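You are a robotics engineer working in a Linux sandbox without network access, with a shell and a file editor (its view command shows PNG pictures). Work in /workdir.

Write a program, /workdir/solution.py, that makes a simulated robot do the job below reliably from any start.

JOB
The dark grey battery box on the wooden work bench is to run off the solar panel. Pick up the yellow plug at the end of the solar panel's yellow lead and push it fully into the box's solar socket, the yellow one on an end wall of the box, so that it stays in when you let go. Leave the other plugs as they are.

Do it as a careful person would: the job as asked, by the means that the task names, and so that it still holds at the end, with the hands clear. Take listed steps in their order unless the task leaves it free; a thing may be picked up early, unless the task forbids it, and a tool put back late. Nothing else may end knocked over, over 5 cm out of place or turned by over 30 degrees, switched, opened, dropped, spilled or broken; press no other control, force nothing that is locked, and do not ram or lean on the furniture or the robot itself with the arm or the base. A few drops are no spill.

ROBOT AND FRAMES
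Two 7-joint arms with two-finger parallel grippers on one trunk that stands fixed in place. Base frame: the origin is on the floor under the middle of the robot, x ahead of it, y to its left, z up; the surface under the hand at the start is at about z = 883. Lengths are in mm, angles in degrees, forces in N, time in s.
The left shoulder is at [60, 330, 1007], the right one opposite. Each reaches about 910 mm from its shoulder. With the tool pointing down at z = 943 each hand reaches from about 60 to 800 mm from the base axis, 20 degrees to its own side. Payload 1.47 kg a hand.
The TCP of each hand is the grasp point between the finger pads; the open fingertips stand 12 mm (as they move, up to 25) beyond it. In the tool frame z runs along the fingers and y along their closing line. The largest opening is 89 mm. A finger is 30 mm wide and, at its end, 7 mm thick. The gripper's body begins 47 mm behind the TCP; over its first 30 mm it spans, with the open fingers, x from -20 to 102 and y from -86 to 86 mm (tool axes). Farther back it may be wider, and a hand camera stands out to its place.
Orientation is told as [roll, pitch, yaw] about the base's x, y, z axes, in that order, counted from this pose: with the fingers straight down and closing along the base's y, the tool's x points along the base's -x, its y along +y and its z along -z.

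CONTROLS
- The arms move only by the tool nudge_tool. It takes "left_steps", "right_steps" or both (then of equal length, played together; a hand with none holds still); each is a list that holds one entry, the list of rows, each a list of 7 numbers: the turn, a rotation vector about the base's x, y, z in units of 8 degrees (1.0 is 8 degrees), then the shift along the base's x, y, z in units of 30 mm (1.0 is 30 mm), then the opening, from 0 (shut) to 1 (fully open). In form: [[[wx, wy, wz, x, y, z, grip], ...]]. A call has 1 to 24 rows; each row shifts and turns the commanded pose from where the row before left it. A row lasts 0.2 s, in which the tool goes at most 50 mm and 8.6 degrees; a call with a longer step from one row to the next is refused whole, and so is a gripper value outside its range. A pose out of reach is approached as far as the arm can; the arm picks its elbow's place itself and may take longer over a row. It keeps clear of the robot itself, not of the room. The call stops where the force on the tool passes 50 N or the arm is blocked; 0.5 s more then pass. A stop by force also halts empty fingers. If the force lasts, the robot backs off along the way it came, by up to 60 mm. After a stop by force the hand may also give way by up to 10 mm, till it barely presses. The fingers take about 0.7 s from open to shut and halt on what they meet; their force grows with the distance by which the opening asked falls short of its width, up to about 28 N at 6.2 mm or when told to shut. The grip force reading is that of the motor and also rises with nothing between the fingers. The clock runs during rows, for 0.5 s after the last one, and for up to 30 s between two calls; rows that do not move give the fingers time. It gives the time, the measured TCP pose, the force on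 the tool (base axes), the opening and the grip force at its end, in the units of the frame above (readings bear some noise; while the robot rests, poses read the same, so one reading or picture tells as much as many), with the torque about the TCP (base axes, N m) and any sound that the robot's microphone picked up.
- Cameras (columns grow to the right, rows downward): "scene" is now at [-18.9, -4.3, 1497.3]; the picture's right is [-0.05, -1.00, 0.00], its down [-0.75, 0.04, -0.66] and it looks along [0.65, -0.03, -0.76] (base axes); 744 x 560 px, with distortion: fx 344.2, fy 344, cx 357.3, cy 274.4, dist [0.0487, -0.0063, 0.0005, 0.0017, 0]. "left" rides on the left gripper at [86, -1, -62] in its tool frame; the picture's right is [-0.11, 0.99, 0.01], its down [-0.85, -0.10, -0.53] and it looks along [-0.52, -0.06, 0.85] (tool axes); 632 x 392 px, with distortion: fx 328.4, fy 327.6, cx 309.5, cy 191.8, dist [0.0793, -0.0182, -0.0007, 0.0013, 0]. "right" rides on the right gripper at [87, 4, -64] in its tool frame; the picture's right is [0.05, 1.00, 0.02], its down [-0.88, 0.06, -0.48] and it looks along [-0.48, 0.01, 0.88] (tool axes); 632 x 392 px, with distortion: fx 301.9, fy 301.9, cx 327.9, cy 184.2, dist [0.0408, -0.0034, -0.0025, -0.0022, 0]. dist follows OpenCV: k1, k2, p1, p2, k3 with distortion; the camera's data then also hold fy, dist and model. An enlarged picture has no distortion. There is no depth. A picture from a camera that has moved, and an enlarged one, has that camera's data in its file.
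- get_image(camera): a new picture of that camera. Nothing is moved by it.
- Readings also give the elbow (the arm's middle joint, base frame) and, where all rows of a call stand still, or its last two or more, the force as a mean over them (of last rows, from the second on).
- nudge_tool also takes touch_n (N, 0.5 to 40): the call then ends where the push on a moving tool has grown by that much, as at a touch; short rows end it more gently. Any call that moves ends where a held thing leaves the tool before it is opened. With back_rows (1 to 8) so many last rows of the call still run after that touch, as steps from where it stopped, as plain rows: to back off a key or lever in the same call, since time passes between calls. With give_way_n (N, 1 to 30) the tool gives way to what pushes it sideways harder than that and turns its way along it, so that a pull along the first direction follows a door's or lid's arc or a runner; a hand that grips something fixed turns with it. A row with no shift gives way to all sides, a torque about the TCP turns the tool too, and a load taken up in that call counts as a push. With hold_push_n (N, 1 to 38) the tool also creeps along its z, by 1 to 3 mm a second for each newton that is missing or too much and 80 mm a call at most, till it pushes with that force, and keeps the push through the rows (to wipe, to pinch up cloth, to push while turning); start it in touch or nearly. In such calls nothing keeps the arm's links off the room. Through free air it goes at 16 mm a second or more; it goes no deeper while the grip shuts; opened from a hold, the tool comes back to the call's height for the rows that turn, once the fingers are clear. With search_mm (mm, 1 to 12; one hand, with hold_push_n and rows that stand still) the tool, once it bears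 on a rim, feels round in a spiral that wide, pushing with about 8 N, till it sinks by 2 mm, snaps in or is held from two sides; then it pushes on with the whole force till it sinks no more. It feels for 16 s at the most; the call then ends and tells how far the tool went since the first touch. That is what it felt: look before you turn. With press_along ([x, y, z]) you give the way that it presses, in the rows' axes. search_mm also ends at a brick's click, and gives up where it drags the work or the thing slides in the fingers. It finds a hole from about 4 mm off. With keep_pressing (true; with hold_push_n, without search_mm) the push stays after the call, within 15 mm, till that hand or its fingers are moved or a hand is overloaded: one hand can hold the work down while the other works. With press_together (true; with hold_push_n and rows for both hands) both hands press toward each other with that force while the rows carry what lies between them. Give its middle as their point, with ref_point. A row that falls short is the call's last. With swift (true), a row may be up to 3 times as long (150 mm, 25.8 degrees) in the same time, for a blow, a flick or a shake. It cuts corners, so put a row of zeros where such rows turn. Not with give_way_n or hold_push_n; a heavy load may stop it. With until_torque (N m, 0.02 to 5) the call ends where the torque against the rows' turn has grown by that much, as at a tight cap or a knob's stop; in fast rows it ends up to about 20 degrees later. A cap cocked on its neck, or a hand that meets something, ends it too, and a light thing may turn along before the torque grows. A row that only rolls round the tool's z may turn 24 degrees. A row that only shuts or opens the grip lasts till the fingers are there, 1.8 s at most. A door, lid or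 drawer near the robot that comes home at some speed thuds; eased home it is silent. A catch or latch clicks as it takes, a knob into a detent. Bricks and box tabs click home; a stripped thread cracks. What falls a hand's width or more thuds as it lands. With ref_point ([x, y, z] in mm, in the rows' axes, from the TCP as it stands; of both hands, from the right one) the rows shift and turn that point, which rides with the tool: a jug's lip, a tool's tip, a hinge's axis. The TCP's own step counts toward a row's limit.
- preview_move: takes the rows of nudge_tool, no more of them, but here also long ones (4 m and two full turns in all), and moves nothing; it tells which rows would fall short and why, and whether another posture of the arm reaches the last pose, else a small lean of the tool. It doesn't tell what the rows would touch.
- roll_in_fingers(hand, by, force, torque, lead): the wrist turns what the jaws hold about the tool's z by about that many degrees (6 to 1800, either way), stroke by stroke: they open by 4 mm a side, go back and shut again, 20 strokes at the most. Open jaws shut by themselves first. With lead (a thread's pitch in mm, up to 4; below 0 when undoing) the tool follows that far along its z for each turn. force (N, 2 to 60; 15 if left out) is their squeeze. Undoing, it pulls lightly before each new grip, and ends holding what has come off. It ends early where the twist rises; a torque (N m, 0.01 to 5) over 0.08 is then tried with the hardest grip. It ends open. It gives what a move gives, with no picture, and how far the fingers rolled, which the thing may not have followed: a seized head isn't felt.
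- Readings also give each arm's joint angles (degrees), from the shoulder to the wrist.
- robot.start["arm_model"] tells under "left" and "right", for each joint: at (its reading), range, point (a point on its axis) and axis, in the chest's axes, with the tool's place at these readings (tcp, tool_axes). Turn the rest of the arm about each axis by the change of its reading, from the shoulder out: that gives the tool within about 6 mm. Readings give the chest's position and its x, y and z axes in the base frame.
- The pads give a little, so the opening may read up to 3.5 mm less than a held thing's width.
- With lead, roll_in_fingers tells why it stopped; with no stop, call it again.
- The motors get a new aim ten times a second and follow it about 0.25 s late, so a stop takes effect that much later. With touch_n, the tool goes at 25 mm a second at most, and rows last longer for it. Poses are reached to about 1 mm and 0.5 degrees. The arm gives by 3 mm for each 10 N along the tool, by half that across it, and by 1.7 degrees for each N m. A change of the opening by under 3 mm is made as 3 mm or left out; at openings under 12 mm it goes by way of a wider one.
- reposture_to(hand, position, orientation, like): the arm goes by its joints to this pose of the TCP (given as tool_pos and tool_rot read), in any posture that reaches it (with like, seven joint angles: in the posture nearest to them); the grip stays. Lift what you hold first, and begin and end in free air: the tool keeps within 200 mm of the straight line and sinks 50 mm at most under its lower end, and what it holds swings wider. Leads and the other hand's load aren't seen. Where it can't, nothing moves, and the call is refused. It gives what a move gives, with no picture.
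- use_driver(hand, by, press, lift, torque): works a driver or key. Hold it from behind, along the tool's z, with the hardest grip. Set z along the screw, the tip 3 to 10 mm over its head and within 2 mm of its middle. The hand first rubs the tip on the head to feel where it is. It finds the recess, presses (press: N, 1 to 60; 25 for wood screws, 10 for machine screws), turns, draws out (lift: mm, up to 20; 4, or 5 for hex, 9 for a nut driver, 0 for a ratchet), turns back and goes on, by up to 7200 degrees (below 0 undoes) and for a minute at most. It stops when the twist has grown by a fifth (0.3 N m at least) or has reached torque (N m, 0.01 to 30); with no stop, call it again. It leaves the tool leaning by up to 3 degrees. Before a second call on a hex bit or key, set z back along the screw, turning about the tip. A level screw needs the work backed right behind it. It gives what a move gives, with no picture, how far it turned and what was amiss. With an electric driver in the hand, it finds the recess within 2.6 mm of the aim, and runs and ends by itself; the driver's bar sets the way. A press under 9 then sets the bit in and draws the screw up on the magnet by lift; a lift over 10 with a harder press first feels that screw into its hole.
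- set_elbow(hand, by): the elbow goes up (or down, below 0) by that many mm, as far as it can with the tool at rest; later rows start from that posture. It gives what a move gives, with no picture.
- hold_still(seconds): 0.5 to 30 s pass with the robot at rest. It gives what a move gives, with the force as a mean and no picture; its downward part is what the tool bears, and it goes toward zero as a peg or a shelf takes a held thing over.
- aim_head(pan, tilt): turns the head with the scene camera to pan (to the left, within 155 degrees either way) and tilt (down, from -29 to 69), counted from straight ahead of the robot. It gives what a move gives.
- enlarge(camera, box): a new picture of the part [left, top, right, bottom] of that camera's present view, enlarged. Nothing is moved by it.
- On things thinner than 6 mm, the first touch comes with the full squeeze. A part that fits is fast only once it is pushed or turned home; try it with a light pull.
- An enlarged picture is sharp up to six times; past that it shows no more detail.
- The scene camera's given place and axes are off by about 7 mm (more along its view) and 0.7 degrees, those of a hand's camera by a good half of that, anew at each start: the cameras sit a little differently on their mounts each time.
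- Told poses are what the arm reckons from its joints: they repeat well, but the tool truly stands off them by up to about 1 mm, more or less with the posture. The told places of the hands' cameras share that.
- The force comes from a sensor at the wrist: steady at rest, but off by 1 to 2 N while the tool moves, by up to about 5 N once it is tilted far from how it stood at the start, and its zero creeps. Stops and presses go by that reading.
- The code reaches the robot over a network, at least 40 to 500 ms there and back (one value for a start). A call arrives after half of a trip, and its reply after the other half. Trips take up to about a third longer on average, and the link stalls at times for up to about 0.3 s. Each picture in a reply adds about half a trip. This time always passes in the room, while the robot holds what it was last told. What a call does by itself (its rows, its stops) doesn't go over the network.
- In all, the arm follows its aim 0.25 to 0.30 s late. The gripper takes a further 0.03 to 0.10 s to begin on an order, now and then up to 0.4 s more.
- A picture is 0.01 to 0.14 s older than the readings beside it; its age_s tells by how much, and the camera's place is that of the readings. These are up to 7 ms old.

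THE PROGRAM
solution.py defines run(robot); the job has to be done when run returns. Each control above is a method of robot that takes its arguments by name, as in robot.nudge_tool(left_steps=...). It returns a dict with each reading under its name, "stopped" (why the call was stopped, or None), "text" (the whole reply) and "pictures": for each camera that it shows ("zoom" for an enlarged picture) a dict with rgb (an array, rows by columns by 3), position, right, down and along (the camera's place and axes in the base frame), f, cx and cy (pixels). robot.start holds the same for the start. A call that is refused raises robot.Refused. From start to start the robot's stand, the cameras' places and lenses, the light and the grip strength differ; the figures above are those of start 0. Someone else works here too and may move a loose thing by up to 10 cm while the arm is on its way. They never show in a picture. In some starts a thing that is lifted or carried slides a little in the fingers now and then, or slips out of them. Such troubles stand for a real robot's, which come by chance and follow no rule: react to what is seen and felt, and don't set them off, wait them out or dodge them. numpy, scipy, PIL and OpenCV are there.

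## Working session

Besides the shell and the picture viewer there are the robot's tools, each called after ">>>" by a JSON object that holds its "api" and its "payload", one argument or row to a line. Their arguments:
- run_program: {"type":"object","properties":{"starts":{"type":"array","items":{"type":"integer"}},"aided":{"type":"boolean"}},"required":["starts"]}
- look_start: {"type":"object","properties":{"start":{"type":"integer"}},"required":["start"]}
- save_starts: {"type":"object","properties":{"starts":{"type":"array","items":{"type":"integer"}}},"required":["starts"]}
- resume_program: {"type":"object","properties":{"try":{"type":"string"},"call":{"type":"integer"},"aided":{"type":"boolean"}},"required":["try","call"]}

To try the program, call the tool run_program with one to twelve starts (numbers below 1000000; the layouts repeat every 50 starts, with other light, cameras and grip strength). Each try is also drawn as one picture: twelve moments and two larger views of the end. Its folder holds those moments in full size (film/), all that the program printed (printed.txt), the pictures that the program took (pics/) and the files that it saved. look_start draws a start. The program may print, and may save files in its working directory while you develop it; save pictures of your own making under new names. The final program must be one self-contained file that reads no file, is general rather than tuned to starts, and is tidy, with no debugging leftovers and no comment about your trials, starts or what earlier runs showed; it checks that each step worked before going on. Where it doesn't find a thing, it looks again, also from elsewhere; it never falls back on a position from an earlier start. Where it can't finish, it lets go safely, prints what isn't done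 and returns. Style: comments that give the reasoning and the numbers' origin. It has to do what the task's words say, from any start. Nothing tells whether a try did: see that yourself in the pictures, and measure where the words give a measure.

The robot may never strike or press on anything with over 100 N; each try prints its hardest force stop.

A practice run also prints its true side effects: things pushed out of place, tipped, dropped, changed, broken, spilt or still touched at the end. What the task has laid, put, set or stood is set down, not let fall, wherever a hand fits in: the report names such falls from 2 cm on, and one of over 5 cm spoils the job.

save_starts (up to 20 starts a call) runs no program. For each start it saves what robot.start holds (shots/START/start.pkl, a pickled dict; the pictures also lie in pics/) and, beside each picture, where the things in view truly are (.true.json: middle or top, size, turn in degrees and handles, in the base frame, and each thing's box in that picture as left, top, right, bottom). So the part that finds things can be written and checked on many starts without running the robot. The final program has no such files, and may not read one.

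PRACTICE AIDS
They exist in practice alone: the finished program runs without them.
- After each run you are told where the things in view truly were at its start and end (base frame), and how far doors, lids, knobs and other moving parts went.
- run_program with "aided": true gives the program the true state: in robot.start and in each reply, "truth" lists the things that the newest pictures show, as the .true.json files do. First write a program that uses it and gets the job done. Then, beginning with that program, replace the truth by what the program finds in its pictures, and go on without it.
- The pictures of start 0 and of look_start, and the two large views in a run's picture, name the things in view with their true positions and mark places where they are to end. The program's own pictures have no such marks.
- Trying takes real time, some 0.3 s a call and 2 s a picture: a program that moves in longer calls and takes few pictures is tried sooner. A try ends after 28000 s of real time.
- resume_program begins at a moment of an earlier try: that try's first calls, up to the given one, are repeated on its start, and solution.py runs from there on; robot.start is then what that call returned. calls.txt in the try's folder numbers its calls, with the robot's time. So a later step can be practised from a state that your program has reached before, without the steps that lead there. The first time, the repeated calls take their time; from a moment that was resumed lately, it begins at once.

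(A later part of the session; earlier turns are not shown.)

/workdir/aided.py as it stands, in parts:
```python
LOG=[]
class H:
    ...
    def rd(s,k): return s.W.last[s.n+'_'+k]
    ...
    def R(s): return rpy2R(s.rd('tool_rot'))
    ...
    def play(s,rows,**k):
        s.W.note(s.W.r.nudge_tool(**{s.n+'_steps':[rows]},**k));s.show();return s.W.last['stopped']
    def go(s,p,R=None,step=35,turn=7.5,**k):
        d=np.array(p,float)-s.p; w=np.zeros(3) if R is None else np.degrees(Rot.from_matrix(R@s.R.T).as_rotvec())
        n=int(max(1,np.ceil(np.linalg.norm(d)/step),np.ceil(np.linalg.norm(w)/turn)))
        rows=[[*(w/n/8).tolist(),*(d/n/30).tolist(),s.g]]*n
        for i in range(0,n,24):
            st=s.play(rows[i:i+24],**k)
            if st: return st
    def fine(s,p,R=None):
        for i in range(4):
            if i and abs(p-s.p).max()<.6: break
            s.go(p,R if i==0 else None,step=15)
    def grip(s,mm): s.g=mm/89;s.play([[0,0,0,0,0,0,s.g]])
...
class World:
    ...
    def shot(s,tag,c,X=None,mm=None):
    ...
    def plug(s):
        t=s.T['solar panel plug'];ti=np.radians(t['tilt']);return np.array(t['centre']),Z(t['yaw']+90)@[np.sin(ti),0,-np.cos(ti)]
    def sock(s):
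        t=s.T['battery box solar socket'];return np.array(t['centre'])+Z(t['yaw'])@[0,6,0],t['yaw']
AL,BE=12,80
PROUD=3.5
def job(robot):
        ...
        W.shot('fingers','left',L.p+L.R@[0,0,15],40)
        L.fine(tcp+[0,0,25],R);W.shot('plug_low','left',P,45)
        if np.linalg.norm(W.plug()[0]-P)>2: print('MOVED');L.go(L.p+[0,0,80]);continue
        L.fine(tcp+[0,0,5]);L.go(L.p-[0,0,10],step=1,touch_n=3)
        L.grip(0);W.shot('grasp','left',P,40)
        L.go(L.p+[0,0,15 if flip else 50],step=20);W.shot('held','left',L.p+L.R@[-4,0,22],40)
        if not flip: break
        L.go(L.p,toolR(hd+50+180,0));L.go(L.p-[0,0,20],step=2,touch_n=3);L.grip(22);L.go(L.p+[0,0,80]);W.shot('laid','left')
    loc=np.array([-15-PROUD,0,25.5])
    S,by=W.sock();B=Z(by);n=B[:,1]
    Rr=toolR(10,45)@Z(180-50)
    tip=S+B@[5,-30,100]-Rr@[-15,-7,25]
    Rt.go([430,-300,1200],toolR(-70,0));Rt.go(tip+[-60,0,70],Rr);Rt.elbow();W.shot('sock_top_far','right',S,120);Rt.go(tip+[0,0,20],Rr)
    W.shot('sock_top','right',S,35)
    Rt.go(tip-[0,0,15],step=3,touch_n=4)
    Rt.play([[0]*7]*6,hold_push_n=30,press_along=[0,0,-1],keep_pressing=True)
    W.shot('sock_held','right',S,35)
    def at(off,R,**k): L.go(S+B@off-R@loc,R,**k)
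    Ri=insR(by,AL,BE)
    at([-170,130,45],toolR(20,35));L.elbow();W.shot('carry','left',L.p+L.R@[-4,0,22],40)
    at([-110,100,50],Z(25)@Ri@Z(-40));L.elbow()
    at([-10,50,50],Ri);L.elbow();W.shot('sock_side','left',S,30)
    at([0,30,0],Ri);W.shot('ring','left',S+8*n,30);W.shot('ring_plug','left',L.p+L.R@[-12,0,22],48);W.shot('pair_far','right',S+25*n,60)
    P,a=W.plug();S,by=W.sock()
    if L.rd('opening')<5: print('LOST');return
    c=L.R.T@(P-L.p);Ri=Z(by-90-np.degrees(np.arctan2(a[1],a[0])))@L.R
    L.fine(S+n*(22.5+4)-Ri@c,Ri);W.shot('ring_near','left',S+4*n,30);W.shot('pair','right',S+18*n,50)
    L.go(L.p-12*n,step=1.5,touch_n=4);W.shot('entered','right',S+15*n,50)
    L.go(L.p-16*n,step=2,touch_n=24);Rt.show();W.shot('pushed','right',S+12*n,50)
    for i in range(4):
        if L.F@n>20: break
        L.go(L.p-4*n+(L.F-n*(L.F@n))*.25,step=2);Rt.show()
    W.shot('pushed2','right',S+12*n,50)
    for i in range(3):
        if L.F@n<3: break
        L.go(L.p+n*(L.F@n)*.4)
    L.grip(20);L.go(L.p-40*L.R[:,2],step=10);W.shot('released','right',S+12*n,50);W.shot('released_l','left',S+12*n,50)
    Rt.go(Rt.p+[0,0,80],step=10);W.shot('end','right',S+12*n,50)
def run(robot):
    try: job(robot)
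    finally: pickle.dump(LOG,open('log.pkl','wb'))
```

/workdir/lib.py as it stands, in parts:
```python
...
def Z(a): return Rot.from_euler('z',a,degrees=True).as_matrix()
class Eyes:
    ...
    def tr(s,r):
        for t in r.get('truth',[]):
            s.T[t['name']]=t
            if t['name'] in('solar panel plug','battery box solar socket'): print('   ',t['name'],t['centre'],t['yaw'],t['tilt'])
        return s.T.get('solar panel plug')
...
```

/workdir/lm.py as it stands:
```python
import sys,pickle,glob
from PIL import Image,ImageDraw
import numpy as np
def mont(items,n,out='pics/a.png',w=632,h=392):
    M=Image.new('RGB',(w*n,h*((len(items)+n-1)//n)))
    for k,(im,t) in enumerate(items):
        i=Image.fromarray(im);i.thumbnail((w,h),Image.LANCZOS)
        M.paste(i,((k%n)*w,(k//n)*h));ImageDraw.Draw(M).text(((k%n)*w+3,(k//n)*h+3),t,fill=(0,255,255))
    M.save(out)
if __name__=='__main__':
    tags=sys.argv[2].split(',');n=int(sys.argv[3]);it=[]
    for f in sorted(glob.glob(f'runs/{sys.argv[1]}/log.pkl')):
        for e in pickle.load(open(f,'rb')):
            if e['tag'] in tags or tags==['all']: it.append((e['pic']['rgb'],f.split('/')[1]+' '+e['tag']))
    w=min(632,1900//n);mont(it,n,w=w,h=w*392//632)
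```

```bash
cd /workdir && python - <<'E'
s=open('aided.py').read()
s=s.replace("LOG=[]\n","""LOG=[]
import builtins
TXT=[];KEY=[]
def print(*a):
    t=' '.join(str(x) for x in a);TXT.append(t)
    if t.split()[0] in('grasp','sock_side','ring_near','entered','end','MOVED','LOST','PUSH'): KEY.append(t[:135])
""",1)
s=s.replace("""t=s.T['solar panel plug'];ti=np.radians(t['tilt']);return np.array(t['centre']),Z(t['yaw']+90)@[np.sin(ti),0,-np.cos(ti)]""",
"""t=s.T['solar panel plug'];ti=np.radians(t['tilt']);a=Z(t['yaw']+90)@[np.sin(ti),0,-np.cos(ti)]
        if abs(s.L.R[2,1])>.8 and a@s.L.R[:,0]>0: a=-a
        return np.array(t['centre']),a""")
s=s.replace("AL,BE=12,80\nPROUD=3.5","AL,BE=5,80\nPROUD=4")
s=s.replace("loc=np.array([-15-PROUD,0,25.5])","loc=np.array([-15-PROUD,0,22.5])")
s=s.replace("hold_push_n=30,press_along=[0,0,-1]","hold_push_n=34,press_along=[-.25,0,-1]")
i=s.index("    L.fine(S+n*(22.5+4)");j=s.index("    L.grip(20);")
s=s[:i]+'''    L.fine(S+n*(22.5+4)-Ri@c,Ri);W.shot('ring_near','left',S+4*n,30);W.shot('pair','right',S+18*n,50)
    L.play([[0]*7]*3);F0=np.array(L.rd('mean force'))
    L.go(L.p-12*n,step=1.5,touch_n=5);W.shot('entered','right',S+15*n,50)
    c0=L.p+L.R@c;tr=[]
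    for i in range(22):
        F=B.T@(L.F-F0);e=B.T@(L.p+L.R@c-c0);tr.append('%.1f:%.0f'%(-e[1],F[1]))
        if W.last.get('heard') or F[1]>32: break
        d=.25*F-.4*e+[-.7,0,0];d[1]=-2
        L.go(L.p+B@d)
    print('PUSH',*tr[::2],tr[-1],W.last.get('heard'),np.round(F),Rt.F)
    W.shot('pushed','right',S+12*n,50)
    for i in range(4):
        F=B.T@(L.F-F0)
        if abs(F).max()<2.5: break
        L.go(L.p+B@[.25*F[0]+.2*F[1],.6*F[1],.25*F[2]])
'''+s[j:]
s=s.replace("finally: pickle.dump(LOG,open('log.pkl','wb'))","finally: pickle.dump(LOG,open('log.pkl','wb'));open('full.txt','w').write('\\n'.join(TXT));builtins.print('\\n'.join(KEY))")
open('aided.py','w').write(s)
E
cat lib.py aided.py > solution.py; python - <<'E'
import json
for t in json.load(open('/workdir/shots/5/pics/000_scene.true.json'))['things']: print(t['name'],t['centre'],t['size'],t.get('yaw'))
E
```

```text
solar panel plug [499.0, 32.0, 880.0] [11.0, 11.0, 45.0] -52.0
battery box solar socket [715.0, -187.0, 943.0] [25.0, 25.0, 12.0] -2.0
work light plug [442.0, -177.0, 880.0] [11.0, 11.0, 45.0] 158.0
modem plug [451.0, -272.0, 880.0] [11.0, 11.0, 45.0] -2.0
red charger plug [539.0, -163.0, 880.0] [11.0, 11.0, 45.0] -153.0Traceback (most recent call last):
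  File "<stdin>", line 2, in <module>
KeyError: 'size'
```

>>> {"api": "run_program", "payload": {
  "starts": [1,2,4,8],
  "aided": true
}}

```text
start 1: the program ran to its end; ended at 127 s after 107 calls; force stops 0; side effects: solar panel plug is still touched; picture: runs/017_start1/film.png
truly, at the start (base frame, mm): solar panel plug middle [548.0, 98.0, 889.0], turned -161.0 degrees; battery box solar socket middle [797.0, -116.0, 951.0], turned -3.0 degrees; work light plug middle [518.0, -94.0, 889.0], turned 144.0 degrees; modem plug middle [525.0, -218.0, 889.0], turned 22.0 degrees
truly, at the end (base frame, mm): solar panel plug middle [797.0, -100.0, 965.0], turned -42.0 degrees; battery box solar socket middle [797.0, -123.0, 951.0], turned -3.0 degrees; red charger lead middle [760.0, -99.0, 886.0]; battery box middle [750.0, -260.0, 956.0], turned -93.0 degrees; work light lead middle [696.0, -19.0, 886.0]; battery box handle middle [774.0, -257.0, 1054.0], turned to -0.0 degrees (shut 0.0, open 90.0); work light switch middle [922.0, -8.0, 911.0], turned to -13.0 degrees (shut -13.0, open 13.0); work light middle [937.0, -8.0, 973.0], turned -93.0 degrees; battery box lid middle [752.0, -257.0, 1041.0], turned to -0.0 degrees (shut 0.0, open 112.0); solar panel lead middle [729.0, 69.0, 897.0]; battery box switch middle [684.0, -282.0, 987.0], turned to -13.0 degrees (shut -13.0, open 13.0); red charger plug middle [578.0, -120.0, 889.0], turned -150.0 degrees; mains charger middle [928.0, -258.0, 901.0], turned -93.0 degrees; test lamp switch middle [966.0, 60.0, 1128.0], turned to -13.0 degrees (shut -13.0, open 13.0); work light plug middle [518.0, -94.0, 889.0], turned 144.0 degrees; modem plug middle [525.0, -218.0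, 889.0], turned 22.0 degrees
truly, parts that move: battery box switch turns from -13 (shut) to 13 (open) degrees: -13 at the start, -13 to -13 on the way, -13 at the end; battery box lid turns from 0 (shut) to 112 (open) degrees: -0 at the start, -0 to -0 on the way, -0 at the end; work light switch turns from -13 (shut) to 13 (open) degrees: -13 at the start, -13 to -13 on the way, -13 at the end; battery box handle turns from 0 (shut) to 90 (open) degrees: -0 at the start, -0 to -0 on the way, -0 at the end; test lamp switch turns from -13 (shut) to 13 (open) degrees: -13 at the start, -13 to -13 on the way, -13 at the end
   grasp plug [548.  98. 889.] True in hand [ 5.6 -0.  19.8] [ 0.4 -0.1] rel sock [-259.9  194.7  -62. ] -161.0 90 sock [ 797. -110.  9
   grasp plug [553. 105. 889.] True in hand [-6.1 -0.1 21.7] [-0.  5.] rel sock [-255.2  201.9  -62. ] -72.0 90 sock [ 797. -110.  951.
   sock_side plug [ 791.  -46. 1001.] True in hand [-6.1 -0.2 21.5] [ 7.8 55. ] rel sock [-9.7 63.6 50. ] -132.0 90 sock [ 797. -110.  
   ring_near plug [801. -80. 951.] True in hand [-6.2  0.3 22. ] [ -9.7 -72.4] rel sock [ 2.1 30.2  0. ] 56.0 90 sock [ 797. -110.  951
   entered plug [798. -91. 953.] True in hand [-6.6 -0.2 21.6] [ -9.8 -79.5] rel sock [-0.3 19.   2. ] 45.0 90 sock [ 797. -110.  951.]
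PUSH -0.0:-0 0.5:5 0.5:9 6.9:6 7.1:13 3.1:1 3.5:4 9.3:0 9.7:6 9.8:11 9.2:-4 5.8:5 None [ 3.  5. 10.] [ 0.4 -0.2 -0.7]
   end plug [ 797. -100.  965.] True in hand [-1.2 -2.7 23.9] [9.7 6.5] rel sock [-1.2 17.  14. ] -42.0 92 sock [ 797. -117.  951.] -3.

start 2: the program ran to its end; ended at 117 s after 97 calls; force stops 0; side effects: none; picture: runs/017_start2/film.png
truly, at the start (base frame, mm): solar panel plug middle [577.0, -12.0, 885.0], turned -137.0 degrees; battery box solar socket middle [754.0, -243.0, 947.0], turned -5.0 degrees; modem plug middle [459.0, -347.0, 885.0], turned 35.0 degrees; work light plug middle [514.0, -134.0, 885.0], turned -169.0 degrees; red charger plug middle [568.0, -247.0, 885.0], turned -129.0 degrees; solar panel lead middle [600.0, 57.0, 882.0]; battery box lid middle [705.0, -375.0, 1037.0], turned to -0.0 degrees (shut 0.0, open 112.0); fan plug middle [561.0, -438.0, 885.0], turned -152.0 degrees; battery box handle middle [728.0, -376.0, 1050.0], turned to -0.0 degrees (shut 0.0, open 90.0)
truly, at the end (base frame, mm): solar panel plug middle [755.0, -223.0, 947.0], turned -8.0 degrees; battery box solar socket middle [754.0, -243.0, 947.0], turned -5.0 degrees; red charger lead middle [728.0, -224.0, 882.0]; battery box middle [703.0, -378.0, 952.0], turned -95.0 degrees; battery box handle middle [727.0, -376.0, 1050.0], turned to -0.0 degrees (shut 0.0, open 90.0); work light lead middle [659.0, -100.0, 882.0]; battery box lid middle [705.0, -375.0, 1037.0], turned to -0.0 degrees (shut 0.0, open 112.0); red charger plug middle [568.0, -247.0, 885.0], turned -129.0 degrees; solar panel lead middle [674.0, -48.0, 891.0]; battery box switch middle [637.0, -398.0, 982.0], turned to -13.0 degrees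 (shut -13.0, open 13.0); work light switch middle [883.0, -138.0, 907.0], turned to -13.0 degrees (shut -13.0, open 13.0); work light plug middle [514.0, -134.0, 885.0], turned -169.0 degrees; work light middle [898.0, -140.0, 969.0], turned -95.0 degrees; mains charger middle [880.0, -389.0, 897.0], turned -95.0 degrees; test lamp switch middle [929.0, -72.0, 1123.0], turned to -13.0 degrees (shut -13.0, open 13.0); fan plug middle [561.0, -438.0, 885.0], turned -152.0 degrees
truly, parts that move: battery box lid turns from 0 (shut) to 112 (open) degrees: -0 at the start, -0 to -0 on the way, -0 at the end; battery box handle turns from 0 (shut) to 90 (open) degrees: -0 at the start, -0 to -0 on the way, -0 at the end; battery box switch turns from -13 (shut) to 13 (open) degrees: -13 at the start, -13 to -13 on the way, -13 at the end; work light switch turns from -13 (shut) to 13 (open) degrees: -13 at the start, -13 to -13 on the way, -13 at the end; test lamp switch turns from -13 (shut) to 13 (open) degrees: -13 at the start, -13 to -13 on the way, -13 at the end; battery box latch turns from 0 (shut) to 80 (open) degrees: -0 at the start, -0 to -0 on the way, -0 at the end
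   grasp plug [577. -11. 885.] True in hand [ 4.8 -0.4 18.9] [-0.1  0.3] rel sock [-196.5  209.7  -62. ] -137.0 90 sock [ 755. -237.  9
   grasp plug [580.  -9. 884.] True in hand [-6.5 -0.6 21.6] [0.  4.7] rel sock [-193.7  211.9  -63. ] -80.0 90 sock [ 755. -237.  947.
   sock_side plug [ 752. -173.  997.] True in hand [-5.7  0.3 22. ] [-2.3 -0.8] rel sock [-8.1 63.6 50. ] -11.0 91 sock [ 755. -237.  9
   ring_near plug [ 756. -211.  948.] True in hand [-6.3  1.2 21. ] [0.1 4.8] rel sock [-0.7 25.1  1. ] -5.0 90 sock [ 755. -236.  947.
   entered plug [ 756. -216.  947.] True in hand [-6.3  0.5 21.5] [0.3 5.8] rel sock [-0.3 20.1  0. ] -4.0 90 sock [ 755. -236.  947.] 
PUSH -0.0:-1 -0.2:5 0.5:7 1.4:10 2.4:14 3.0:17 6.7:15 6.7:15 snap [ 3. 15. -1.] [12.4  0.3 30. ]
   end plug [ 755. -223.  947.] True in hand [-3.   1.4 63.1] [-0.4  2.3] rel sock [-0.7 14.   0. ] -8.0 90 sock [ 755. -237.  947.] -5

start 4: the program ran to its end; ended at 106 s after 77 calls; force stops 0; side effects: none; picture: runs/017_start4/film.png
truly, at the start (base frame, mm): solar panel plug middle [538.0, 126.0, 890.0], turned -25.0 degrees; battery box solar socket middle [763.0, -100.0, 952.0], turned 4.0 degrees; modem plug middle [504.0, -222.0, 890.0], turned -37.0 degrees; work light plug middle [516.0, -61.0, 890.0], turned -164.0 degrees; red charger plug middle [581.0, -79.0, 890.0], turned -156.0 degrees; battery box switch middle [672.0, -272.0, 987.0], turned to -13.0 degrees (shut -13.0, open 13.0); battery box lid middle [736.0, -238.0, 1042.0], turned to -0.0 degrees (shut 0.0, open 112.0); battery box handle middle [758.0, -236.0, 1055.0], turned to -0.0 degrees (shut 0.0, open 90.0); fan plug middle [629.0, -327.0, 893.0], turned -169.0 degrees
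truly, at the end (base frame, mm): solar panel plug middle [761.0, -80.0, 952.0], turned -138.0 degrees; battery box solar socket middle [761.0, -101.0, 952.0], turned 4.0 degrees; red charger lead middle [759.0, -60.0, 887.0]; battery box middle [733.0, -243.0, 957.0], turned -86.0 degrees; battery box handle middle [756.0, -236.0, 1055.0], turned to -0.0 degrees (shut 0.0, open 90.0); work light lead middle [644.0, 36.0, 887.0]; red charger plug middle [581.0, -79.0, 890.0], turned -156.0 degrees; battery box lid middle [734.0, -239.0, 1042.0], turned to -0.0 degrees (shut 0.0, open 112.0); solar panel lead middle [666.0, 91.0, 897.0]; work light plug middle [516.0, -61.0, 890.0], turned -164.0 degrees; work light switch middle [874.0, 23.0, 912.0], turned to -13.0 degrees (shut -13.0, open 13.0); work light middle [889.0, 24.0, 974.0], turned -86.0 degrees; battery box switch middle [671.0, -273.0, 987.0], turned to -13.0 degrees (shut -13.0, open 13.0); modem plug middle [504.0, -222.0, 890.0], turned -37.0 degrees; test lamp switch middle [909.0, 96.0, 1128.0], turned to -13.0 degrees (shut -13.0, open 13.0); mains charger middle [910.0, -225.0, 902.0], turned -86.0 degrees
truly, parts that move: battery box switch turns from -13 (shut) to 13 (open) degrees: -13 at the start, -13 to -13 on the way, -13 at the end; battery box lid turns from 0 (shut) to 112 (open) degrees: -0 at the start, -0 to -0 on the way, -0 at the end; battery box handle turns from 0 (shut) to 90 (open) degrees: -0 at the start, -0 to -0 on the way, -0 at the end; work light switch turns from -13 (shut) to 13 (open) degrees: -13 at the start, -13 to -13 on the way, -13 at the end; test lamp switch turns from -13 (shut) to 13 (open) degrees: -13 at the start, -13 to -13 on the way, -13 at the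 end
   grasp plug [538. 126. 890.] True in hand [-6.3 -0.4 20.7] [-0.3  5.2] rel sock [-208.7  235.1  -62. ] -25.0 90 sock [763. -94. 952.]
   sock_side plug [ 748.  -32. 1004.] True in hand [-6.5  1.5 20.7] [ 1.4 12.8] rel sock [-10.2  62.9  52. ] -168.0 90 sock [763. -94. 
   ring_near plug [761. -68. 952.] True in hand [-6.2  1.8 21.4] [ 1.  11.1] rel sock [ 0.2 26.1  0. ] -177.0 90 sock [763. -94. 952.] 
   entered plug [763. -74. 952.] True in hand [-6.1  1.1 21.5] [0.5 8. ] rel sock [ 2.8 19.9  0. ] -180.0 90 sock [762. -94. 952.] 4.0
PUSH -0.0:0 -0.0:5 0.5:9 1.5:12 2.1:15 4.1:17 5.3:19 6.3:22 snap [-2. 22.  1.] [12.5 -1.9 30.7]
   end plug [761. -80. 952.] True in hand [-4.4  1.2 60.6] [ 7.  49.3] rel sock [ 1.5 14.9  0. ] -138.0 90 sock [761. -95. 952.] 4.0

start 8: the program ran to its end; ended at 52 s after 51 calls; force stops 0; side effects: battery box lid is still touched; solar panel plug was not pressed home; picture: runs/017_start8/film.png
truly, at the start (base frame, mm): solar panel plug middle [518.0, 47.0, 887.0], turned -30.0 degrees; battery box solar socket middle [749.0, -122.0, 949.0], turned 2.0 degrees; solar panel lead middle [557.0, 87.0, 884.0]; work light plug middle [452.0, -64.0, 887.0], turned 132.0 degrees; water glass middle [580.0, 379.0, 931.0], turned -93.0 degrees; work light lead middle [638.0, -16.0, 884.0]; red charger plug middle [564.0, -127.0, 887.0], turned -162.0 degrees; test lamp head middle [767.0, 254.0, 1348.0], turned to -0.0 degrees (shut 0.0, open 75.0)
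truly, at the end (base frame, mm): solar panel plug middle [527.0, 40.0, 887.0], turned -46.0 degrees; battery box solar socket middle [749.0, -122.0, 949.0], turned 2.0 degrees; red charger lead middle [731.0, -93.0, 884.0]; battery box handle middle [739.0, -257.0, 1052.0], turned to -0.0 degrees (shut 0.0, open 90.0); work light lead middle [638.0, -16.0, 884.0]; battery box lid middle [717.0, -259.0, 1039.0], turned to -0.0 degrees (shut 0.0, open 112.0); battery box middle [716.0, -262.0, 954.0], turned -88.0 degrees; work light switch middle [864.0, -2.0, 909.0], turned to -13.0 degrees (shut -13.0, open 13.0); work light middle [879.0, -2.0, 971.0], turned -88.0 degrees; red charger plug middle [564.0, -127.0, 887.0], turned -162.0 degrees; battery box switch middle [653.0, -290.0, 984.0], turned to -13.0 degrees (shut -13.0, open 13.0); solar panel lead middle [556.0, 89.0, 884.0]; mains charger middle [892.0, -251.0, 899.0], turned -88.0 degrees; test lamp switch middle [901.0, 69.0, 1125.0], turned to -13.0 degrees (shut -13.0, open 13.0); work light plug middle [452.0, -64.0, 887.0], turned 132.0 degrees; modem plug middle [510.0, -246.0, 887.0], turned 2.0 degrees
truly, parts that move: test lamp head turns from 0 (shut) to 75 (open) degrees: -0 at the start, -0 to -0 on the way, -0 at the end; battery box switch turns from -13 (shut) to 13 (open) degrees: -13 at the start, -13 to -13 on the way, -13 at the end; battery box lid turns from 0 (shut) to 112 (open) degrees: -0 at the start, -0 to -0 on the way, -0 at the end; battery box handle turns from 0 (shut) to 90 (open) degrees: -0 at the start, -0 to -0 on the way, -0 at the end; work light switch turns from -13 (shut) to 13 (open) degrees: -13 at the start, -13 to -13 on the way, -13 at the end; test lamp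 switch turns from -13 (shut) to 13 (open) degrees: -13 at the start, -13 to -13 on the way, -13 at the end
   grasp plug [518.  47. 887.] True in hand [-6.6  0.4 21.4] [0.1 5. ] rel sock [-225.  171.  -62.] -30.0 90 sock [ 749. -116.  949.] 2
   sock_side plug [527.  40. 887.] True in hand [  79.6 -146.4 -169.9] [ -7.8 -42.2] rel sock [-216.2  163.6  -62. ] -46.0 90 sock [ 74
LOST
```

```bash
cd /workdir && python - <<'E'
from lm import *
it=[]
for s,tags in((1,'carry sock_side ring_plug pair_far'),(2,'ring_near entered pushed released'),(4,'ring_near entered pushed released'),(8,'plug_low grasp held carry')):
    for e in pickle.load(open(f'runs/017_start{s}/log.pkl','rb')):
        if e['tag'] in tags.split(): it.append((e['pic']['rgb'],f'{s} '+e['tag']))
mont(it,4,w=475,h=295)
E
grep -E "^   (grasp|held|sock_top|sock_held|carry|sock_side|ring )" runs/017_start{1,8}/full.txt | cut -c24-140; sed -n '/grasp/,/held/p' runs/017_start8/full.txt | cut -c1-250;  sed -n '/pushed/,$p' runs/017_start4/full.txt | cut -c1-150
```

```text
t:   grasp plug [548.  98. 889.] True in hand [ 5.6 -0.  19.8] [ 0.4 -0.1] rel sock [-259.9  194.7  -62. ] -161.0 90 
t:   held plug [548.  98. 904.] True in hand [ 5.4 -0.2 19.6] [ 0.4 -0.1] rel sock [-259.9  194.7  -47. ] -161.0 90 s
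t:   grasp plug [553. 105. 889.] True in hand [-6.1 -0.1 21.7] [-0.  5.] rel sock [-255.2  201.9  -62. ] -72.0 90 soc
t:   held plug [553. 106. 939.] True in hand [-6.7  0.1 21.6] [-0.  5.] rel sock [-255.3  202.9  -12. ] -72.0 90 sock
t:   sock_top_far plug [553. 106. 939.] True in hand [-6.8  0.3 22.3] [-0.  5.] rel sock [-255.3  202.9  -12. ] -72.0
t:   sock_top plug [553. 106. 939.] True in hand [-6.5  0.3 22. ] [-0.  5.] rel sock [-255.3  202.9  -12. ] -72.0 90 
t:   sock_held plug [552. 106. 939.] True in hand [-5.9  0.5 22. ] [-0.  5.] rel sock [-256.3  202.9  -12. ] -72.0 90
t:   carry plug [624.  25. 989.] True in hand [-6.   0.4 21.7] [4.4 4.9] rel sock [-180.1  125.8   38. ] -65.0 120 so
t:   sock_side plug [ 791.  -46. 1001.] True in hand [-6.1 -0.2 21.5] [ 7.8 55. ] rel sock [-9.7 63.6 50. ] -132.0 90
t:   ring plug [800. -67. 951.] True in hand [-5.5  0.2 21.3] [ 9.7 77.5] rel sock [ 0.4 43.1  0. ] -106.0 90 sock [ 
t:   grasp plug [518.  47. 887.] True in hand [-6.6  0.4 21.4] [0.1 5. ] rel sock [-225.  171.  -62.] -30.0 90 sock [
t:   held plug [527.  40. 887.] True in hand [ -0.5 -11.4  71.1] [-15.9   4.8] rel sock [-216.2  163.6  -62. ] -46.0 
t:   sock_top_far plug [527.  40. 887.] True in hand [ -0.7 -11.5  71.3] [-15.9   4.8] rel sock [-216.2  163.6  -62. 
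t:   sock_top plug [527.  40. 887.] True in hand [ -0.4 -11.4  71.2] [-15.9   4.8] rel sock [-216.2  163.6  -62. ] -4
t:   sock_held plug [527.  40. 887.] True in hand [ -0.5 -11.7  71.3] [-15.9   4.8] rel sock [-216.2  163.6  -62. ] -
t:   carry plug [527.  40. 887.] True in hand [68.9 46.7 91.3] [23.8 31.6] rel sock [-216.2  163.6  -62. ] -46.0 90 s
t:   sock_side plug [527.  40. 887.] True in hand [  79.6 -146.4 -169.9] [ -7.8 -42.2] rel sock [-216.2  163.6  -62. 
t:   ring plug [527.  40. 887.] True in hand [  97.   -98.6 -189.7] [ -7.3 -42.3] rel sock [-216.2  163.6  -62. ] -46
   grasp plug [518.  47. 887.] True in hand [-6.6  0.4 21.4] [0.1 5. ] rel sock [-225.  171.  -62.] -30.0 90 sock [ 749. -116.  949.] 2.0
 l 28.8 [514.0, 39.8, 957.8] [0.2, -5.0, 59.9] F [-0.3, 0.2, -0.3] o 0.0 22.0 q [45, 14, -12, 101, -2, 65, -85] ez 1278 stopped in row 3 (left hand): the held thing left the tool; the commanded pose is now the  
   pushed plug [761. -80. 952.] True in hand [-5.9  0.9 20.6] [ -4.6 -26.5] rel sock [ 0.4 14.   0. ] 147.0 90 sock [762. -94. 952.] 4.0
 l 95.7 [741.5, -72.2, 954.6] [80.2, -0.6, -97.1] F [3.1, 4.6, -5.3] o 10.6 27.8 q [48, 44, -19, 81, -123, 28, -123] ez 1183  
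 l 96.8 [741.6, -72.1, 954.6] [80.2, -0.6, -97.5] F [-0.2, 4.1, -4.9] o 10.6 27.8 q [48, 44, -19, 81, -124, 28, -122] ez 1182  
 l 98.0 [741.6, -72.0, 954.5] [80.2, -0.8, -97.7] F [-0.2, 1.5, -4.4] o 10.6 28.2 q [48, 44, -19, 81, -124, 28, -122] ez 1183  
 l 99.5 [741.3, -73.0, 954.9] [80.3, -0.8, -98.2] F [-1.0, -0.3, -3.3] o 19.8 0.0 q [48, 43, -19, 81, -125, 28, -121] ez 1184  
 l 101.5 [701.6, -66.8, 961.3] [80.2, -0.8, -98.3] F [-1.1, -0.4, -3.6] o 19.8 0.1 q [52, 36, -19, 92, -127, 32, -119] ez 1213  
   released plug [761. -80. 952.] True in hand [-4.4  1.1 61.4] [ 3.  22.1] rel sock [ 1.5 14.9  0. ] -166.0 90 sock [761. -95. 952.] 4.0
   released_l plug [761. -80. 952.] True in hand [-4.4  1.1 61.4] [ 4.4 30.9] rel sock [ 1.5 14.9  0. ] -157.0 90 sock [761. -95. 952.] 4.0
 r 105.4 [751.1, -117.9, 1122.1] [37.5, 26.8, -110.7] F [2.9, -0.7, -0.5] o 0.0 22.6 q [19, 19, -2, 87, -10, 29, -35] ez 1267  
   end plug [761. -80. 952.] True in hand [-4.4  1.2 60.6] [ 7.  49.3] rel sock [ 1.5 14.9  0. ] -138.0 90 sock [761. -95. 952.] 4.0
```

View /workdir/pics/a.png

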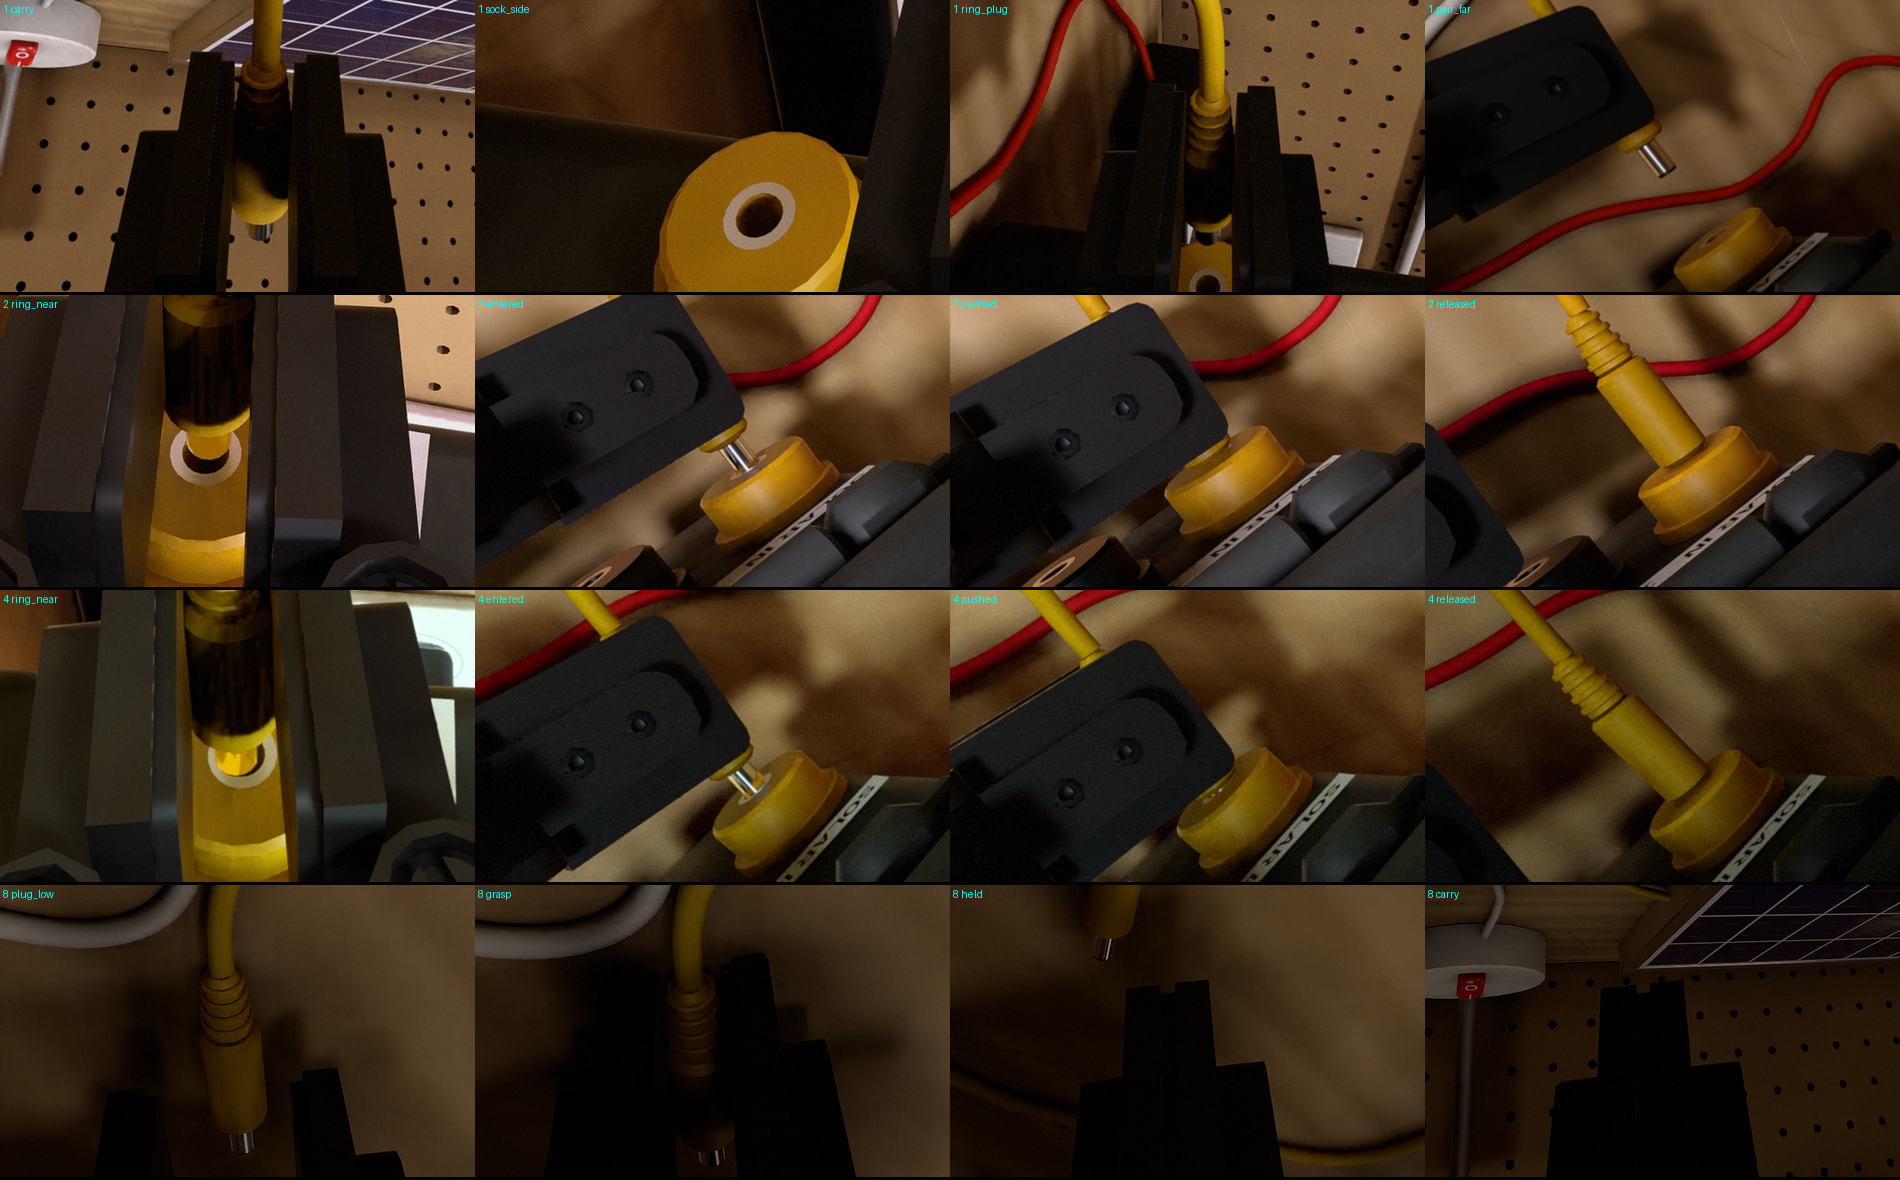

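```bash
cd /workdir && cat > data.py <<'E'
import pickle,glob,numpy as np
from lm import mont
def load(pat,tags):
    tags=tags.split()
    for f in sorted(glob.glob(f'runs/{pat}/log.pkl')):
        for e in pickle.load(open(f,'rb')):
            if e['tag'] in tags: e['run']=f.split('/')[1].replace('_start','/'); yield e
def bright(im): 
    im=im.astype(np.float32);return (255*np.clip(im/np.percentile(im,99),0,1)**.7).astype(np.uint8)
E
python - <<'E'
from data import *
import cv2
it=[]
for e in load('01[27]_start[34568]','survey plug_low sock_top_far'):
    if e['run']=='017/4': continue
    im=cv2.GaussianBlur(e['pic']['rgb'].astype(np.float32),(0,0),1);r,g,b=im[...,0],im[...,1],im[...,2]
    y=(np.minimum(g,r)-b)/(np.maximum(r,g)+6)
    it+= [(e['pic']['rgb'],e['run']),(cv2.applyColorMap((np.clip(y,0,1)*255).astype(np.uint8),cv2.COLORMAP_TURBO)[...,::-1].copy(),'%.2f %.2f'%(np.median(y),np.percentile(y,99.9)))]
mont(it,6,w=330,h=240)
E
```

```text
(no output)
```

View /workdir/pics/a.png

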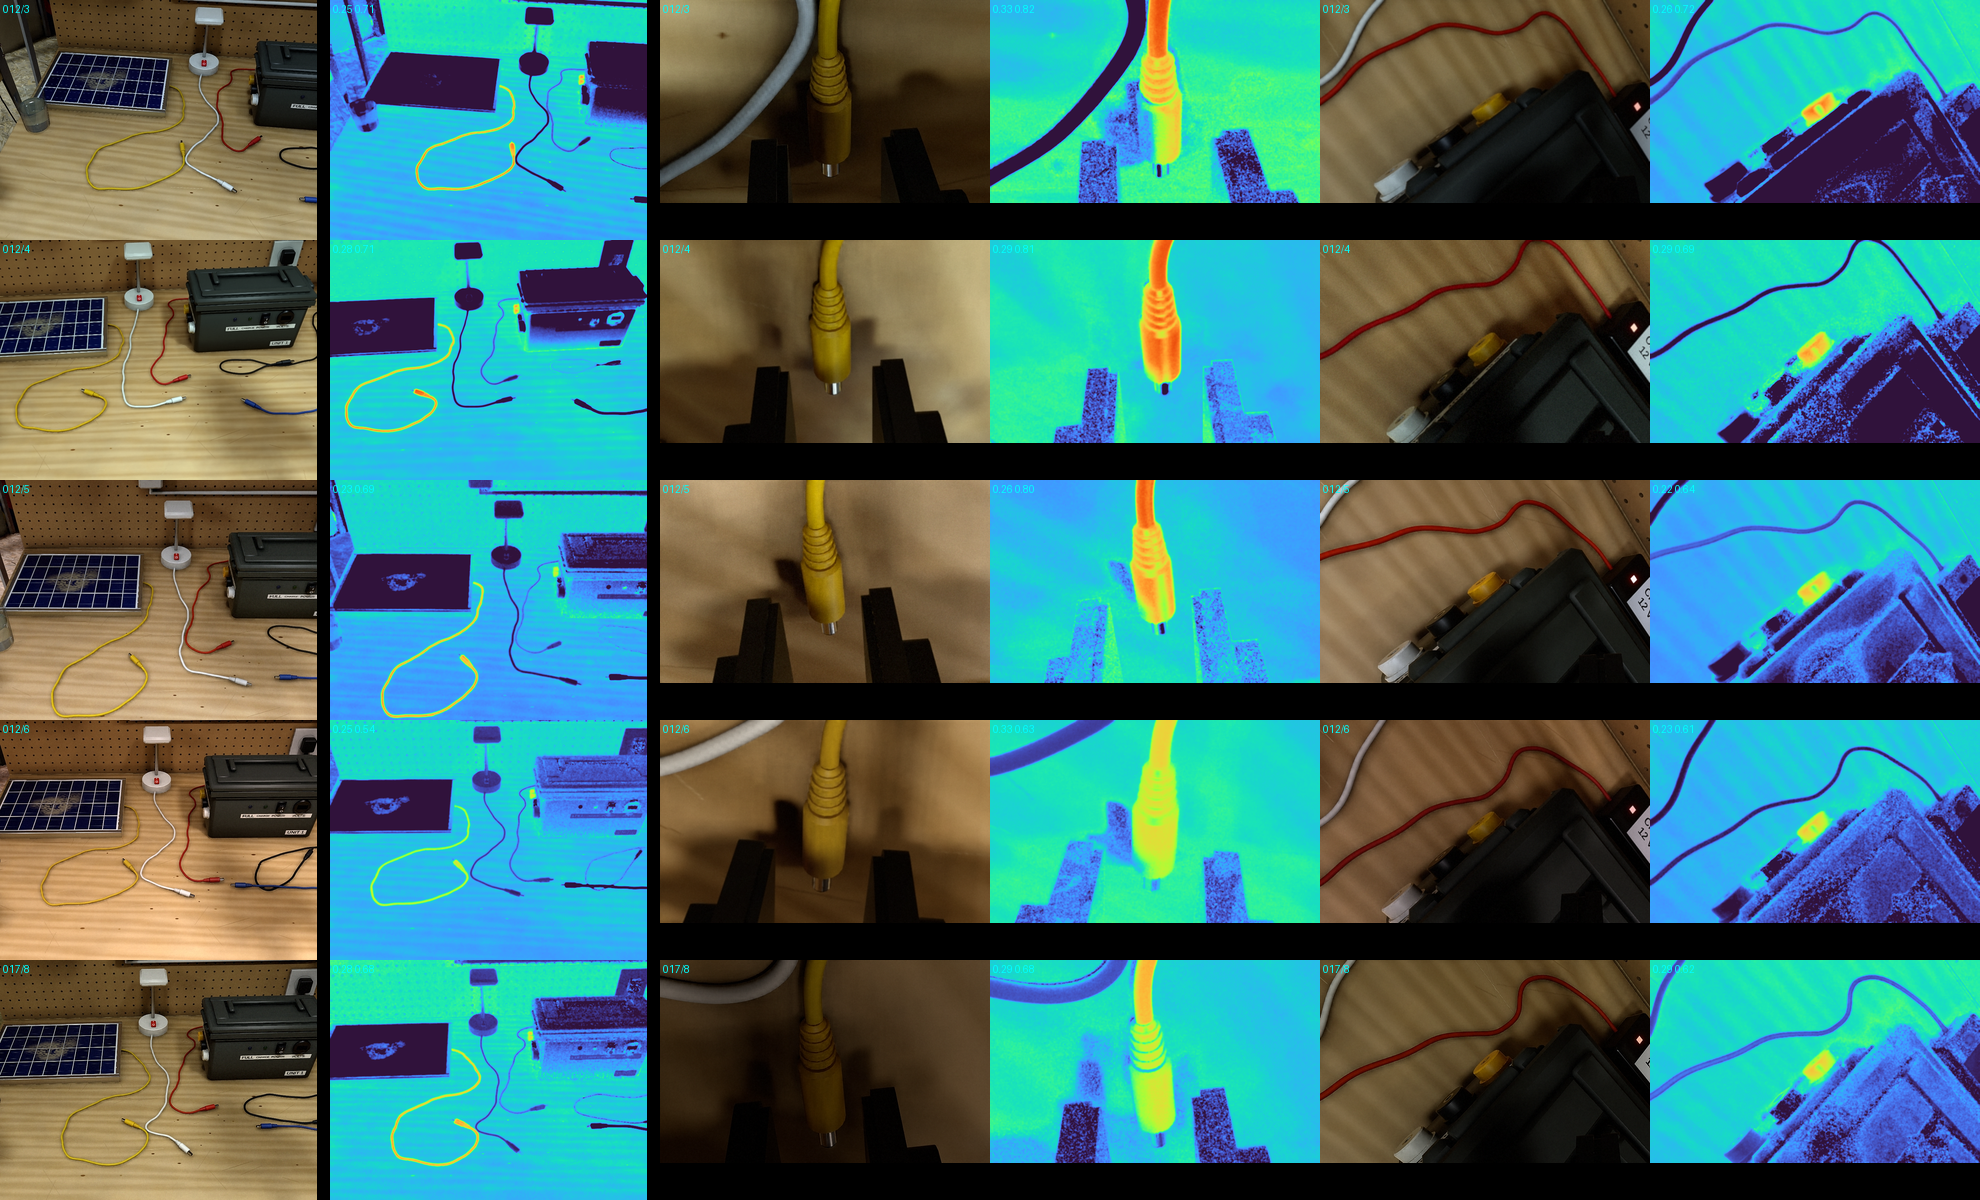

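```bash
cd /workdir && cat > vis0.py <<'E'
import cv2
import numpy as np
from scipy import ndimage, optimize
from scipy.spatial.transform import Rotation
UP=np.array([0,0,1.])
def unit(v): return v/np.linalg.norm(v,axis=-1,keepdims=True)
def turn(axis,deg): return Rotation.from_rotvec(np.radians(deg)*np.array(axis,float)).as_matrix()
def Z(d): return turn(UP,d)
def blur(a,s): return cv2.GaussianBlur(a,(0,0),s)
class View:
    def __init__(s,pic,shift=0):
        s.rgb=pic['rgb'].astype(np.float32);s.eye=np.array(pic['position'],float)+shift
        s.axes=np.array([pic['right'],pic['down'],pic['along']],float);s.f=pic['f'];s.c=np.array([pic['cx'],pic['cy']]);s._e={}
    def project(s,X):
        Y=(X-s.eye)@s.axes.T;return s.c+s.f*Y[...,:2]/Y[...,2:]
    def ray(s,uv):
        n=(np.array(uv,float)-s.c)/s.f;return unit(np.concatenate([n,np.ones_like(n[...,:1])],-1)@s.axes)
    def edges(s,sigma):
        if sigma not in s._e:
            im=blur(np.sqrt(s.rgb+4),sigma);gy,gx=np.gradient(im,axis=(0,1))
            xx,yy,xy=(gx*gx).sum(2),(gy*gy).sum(2),(gx*gy).sum(2);e=xx+yy
            k=1/np.sqrt((e+1e-12)*(blur(e,4*sigma)+4*np.median(e)))
            s._e[sigma]=((xx-yy)*k,2*xy*k)
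        return s._e[sigma]
    def fit(s,A,B,sigma,each=False):
        u=s.project(A);t=unit(s.project(B)-u);c,sn=s.edges(sigma);at=u[:,::-1].T
        v=ndimage.map_coordinates(c,at,order=1)*(t[:,1]**2-t[:,0]**2)-ndimage.map_coordinates(sn,at,order=1)*2*t[:,0]*t[:,1]
        return v if each else v.mean()
def outline(profile,origin,axis,eye,step=.6):
    """profile: (s,r) from the face backward; axis points out of the face"""
    P=np.array(profile,float);e=eye-origin;h=e@axis;x=e-h*axis;d=np.linalg.norm(x);x/=d;F=np.array([x,np.cross(axis,x),axis])
    A=[];T=[]
    for s,r in P:
        ph=np.linspace(0,2*np.pi,int(2*np.pi*r/step),endpoint=False)
        A.append(np.c_[r*np.cos(ph),r*np.sin(ph),0*ph-s]);T.append(np.c_[-np.sin(ph),np.cos(ph),0*ph])
    for (s0,r0),(s1,r1) in zip(P,P[1:]):
        if s1-s0<1.2: continue
        k=(r1-r0)/(s1-s0);c=(r0-k*(h+s0))/d
        if abs(c)>=1: continue
        w=np.linspace(0,1,int((s1-s0)/step)+2)[1:-1,None]
        for sn in(np.sqrt(1-c*c),-np.sqrt(1-c*c)):
            a=np.array([r0*c,r0*sn,-s0]);b=np.array([r1*c,r1*sn,-s1]);A.append(a+w*(b-a));T.append(0*w+unit(b-a))
    A=np.vstack(A);T=np.vstack(T)
    Q=A[:,None]+unit([d,0,h]-A)[:,None]*np.arange(.5,30,.5)[:,None]
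    hid=(np.hypot(Q[...,0],Q[...,1])<np.interp(-Q[...,2],P[:,0],P[:,1],left=0,right=0)-.05).any(1)
    return origin+A[~hid]@F,origin+(A+.1*T)[~hid]@F
def slide(v,A,B,reach,sigma=2.5):
    """best shift of the outline in the picture"""
    u=v.project(A);t=unit(v.project(B)-u);lo=np.floor(u.min(0)).astype(int);q=np.round(u-lo).astype(int);size=q.max(0)+1
    tot=0
    for field,w in zip(v.edges(sigma),(t[:,1]**2-t[:,0]**2,-2*t[:,0]*t[:,1])):
        k=np.zeros(size[::-1],np.float32);np.add.at(k,(q[:,1],q[:,0]),w/len(w))
        M=np.float32([[1,0,reach-lo[0]],[0,1,reach-lo[1]]])
        tot=tot+cv2.matchTemplate(cv2.warpAffine(field,M,tuple(int(x) for x in size+2*reach)),k,cv2.TM_CCORR)
    _,best,_,at=cv2.minMaxLoc(tot)
    return best,np.array(at)-reach
def draw(v,A,im=None,k=2):
    from data import bright
    if im is None: im=cv2.resize(bright(v.rgb),None,fx=k,fy=k,interpolation=cv2.INTER_CUBIC)
    for u in v.project(A): cv2.circle(im,tuple(int(round(x)) for x in (u+.5)*k-.5),1,(0,255,255),-1)
    return im
SOCKET=[(0,2.9),(0,4.3),(0,10.2),(1,11.2),(10,11.2),(10,12.5),(12,12.5)]
PLUG=[(0,2.75),(9.5,2.75),(9.5,4.5),(10.5,5.5),(31,5.5),(31,4.6),(44.5,3.7)]
def locate(v,profile,o,axis,reach=120,scales=(.94,.97,1,1.03,1.06),yaws=(0,)):
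    best=[]
    for k in scales:
      for y in yaws:
        p=v.eye+(o-v.eye)*k;a=Z(y)@axis;sc,d=slide(v,*outline(profile,p,a,v.eye),reach)
        best.append((sc,v.eye+v.ray(v.project(p)+d)*np.linalg.norm(p-v.eye),a))
    sc,p,a=max(best,key=lambda b:b[0])
    for sigma in(2.5,1.3):
        A,B=outline(profile,p,a,v.eye);r=unit(p-v.eye);M=np.array([v.axes[0]*.2,v.axes[1]*.2,r*2])
        def f(x): R=Z(x[3]);q=p+x[:3]@M;return -v.fit((A-p)@R.T+q,(B-p)@R.T+q,sigma)
        res=optimize.minimize(f,np.zeros(4),method='Nelder-Mead',options=dict(initial_simplex=np.vstack([np.zeros(4),np.eye(4)]),xatol=.03,fatol=1e-3))
        p=p+res.x[:3]@M;a=Z(res.x[3])@a
    return -res.fun,p,a
E
python - <<'E'
from vis0 import *
from data import *
it=[]
for e in load('017_start2','sock_obl2 sock_side sock_held released'):
    v=View(e['pic']);t=e['T']['battery box solar socket'];n=Z(t['yaw'])[:,1];S=t['centre']+6*n
    if e['tag']=='released': pr=PLUG;sc,p,a=locate(v,PLUG[2:],S-9.5*n,-n)
    else: pr=SOCKET;sc,p,a=locate(v,SOCKET,S,n)
    print(e['tag'],sc,p-S,np.degrees(np.arctan2(a[1],a[0]))-90-t['yaw'])
    it.append((draw(v,outline(pr,p,a,v.eye)[0]),e['tag']))
mont(it,2,w=980,h=608)
E
```

```text
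sock_obl2 0.6249468254073308 [-14.29187064   5.88554031   6.12202948] 1.3053688558901655
sock_held 0.6129158393119403 [  8.14893128   2.80639919 -11.91735221] 2.317697641761683
sock_side 0.3564665509007458 [-5.72424133 13.1675612  -0.81452653] 0.8754324181143147
released 0.722493619232124 [ 3.19811229 -2.93689787 -2.11069238] -179.6102786546233
```

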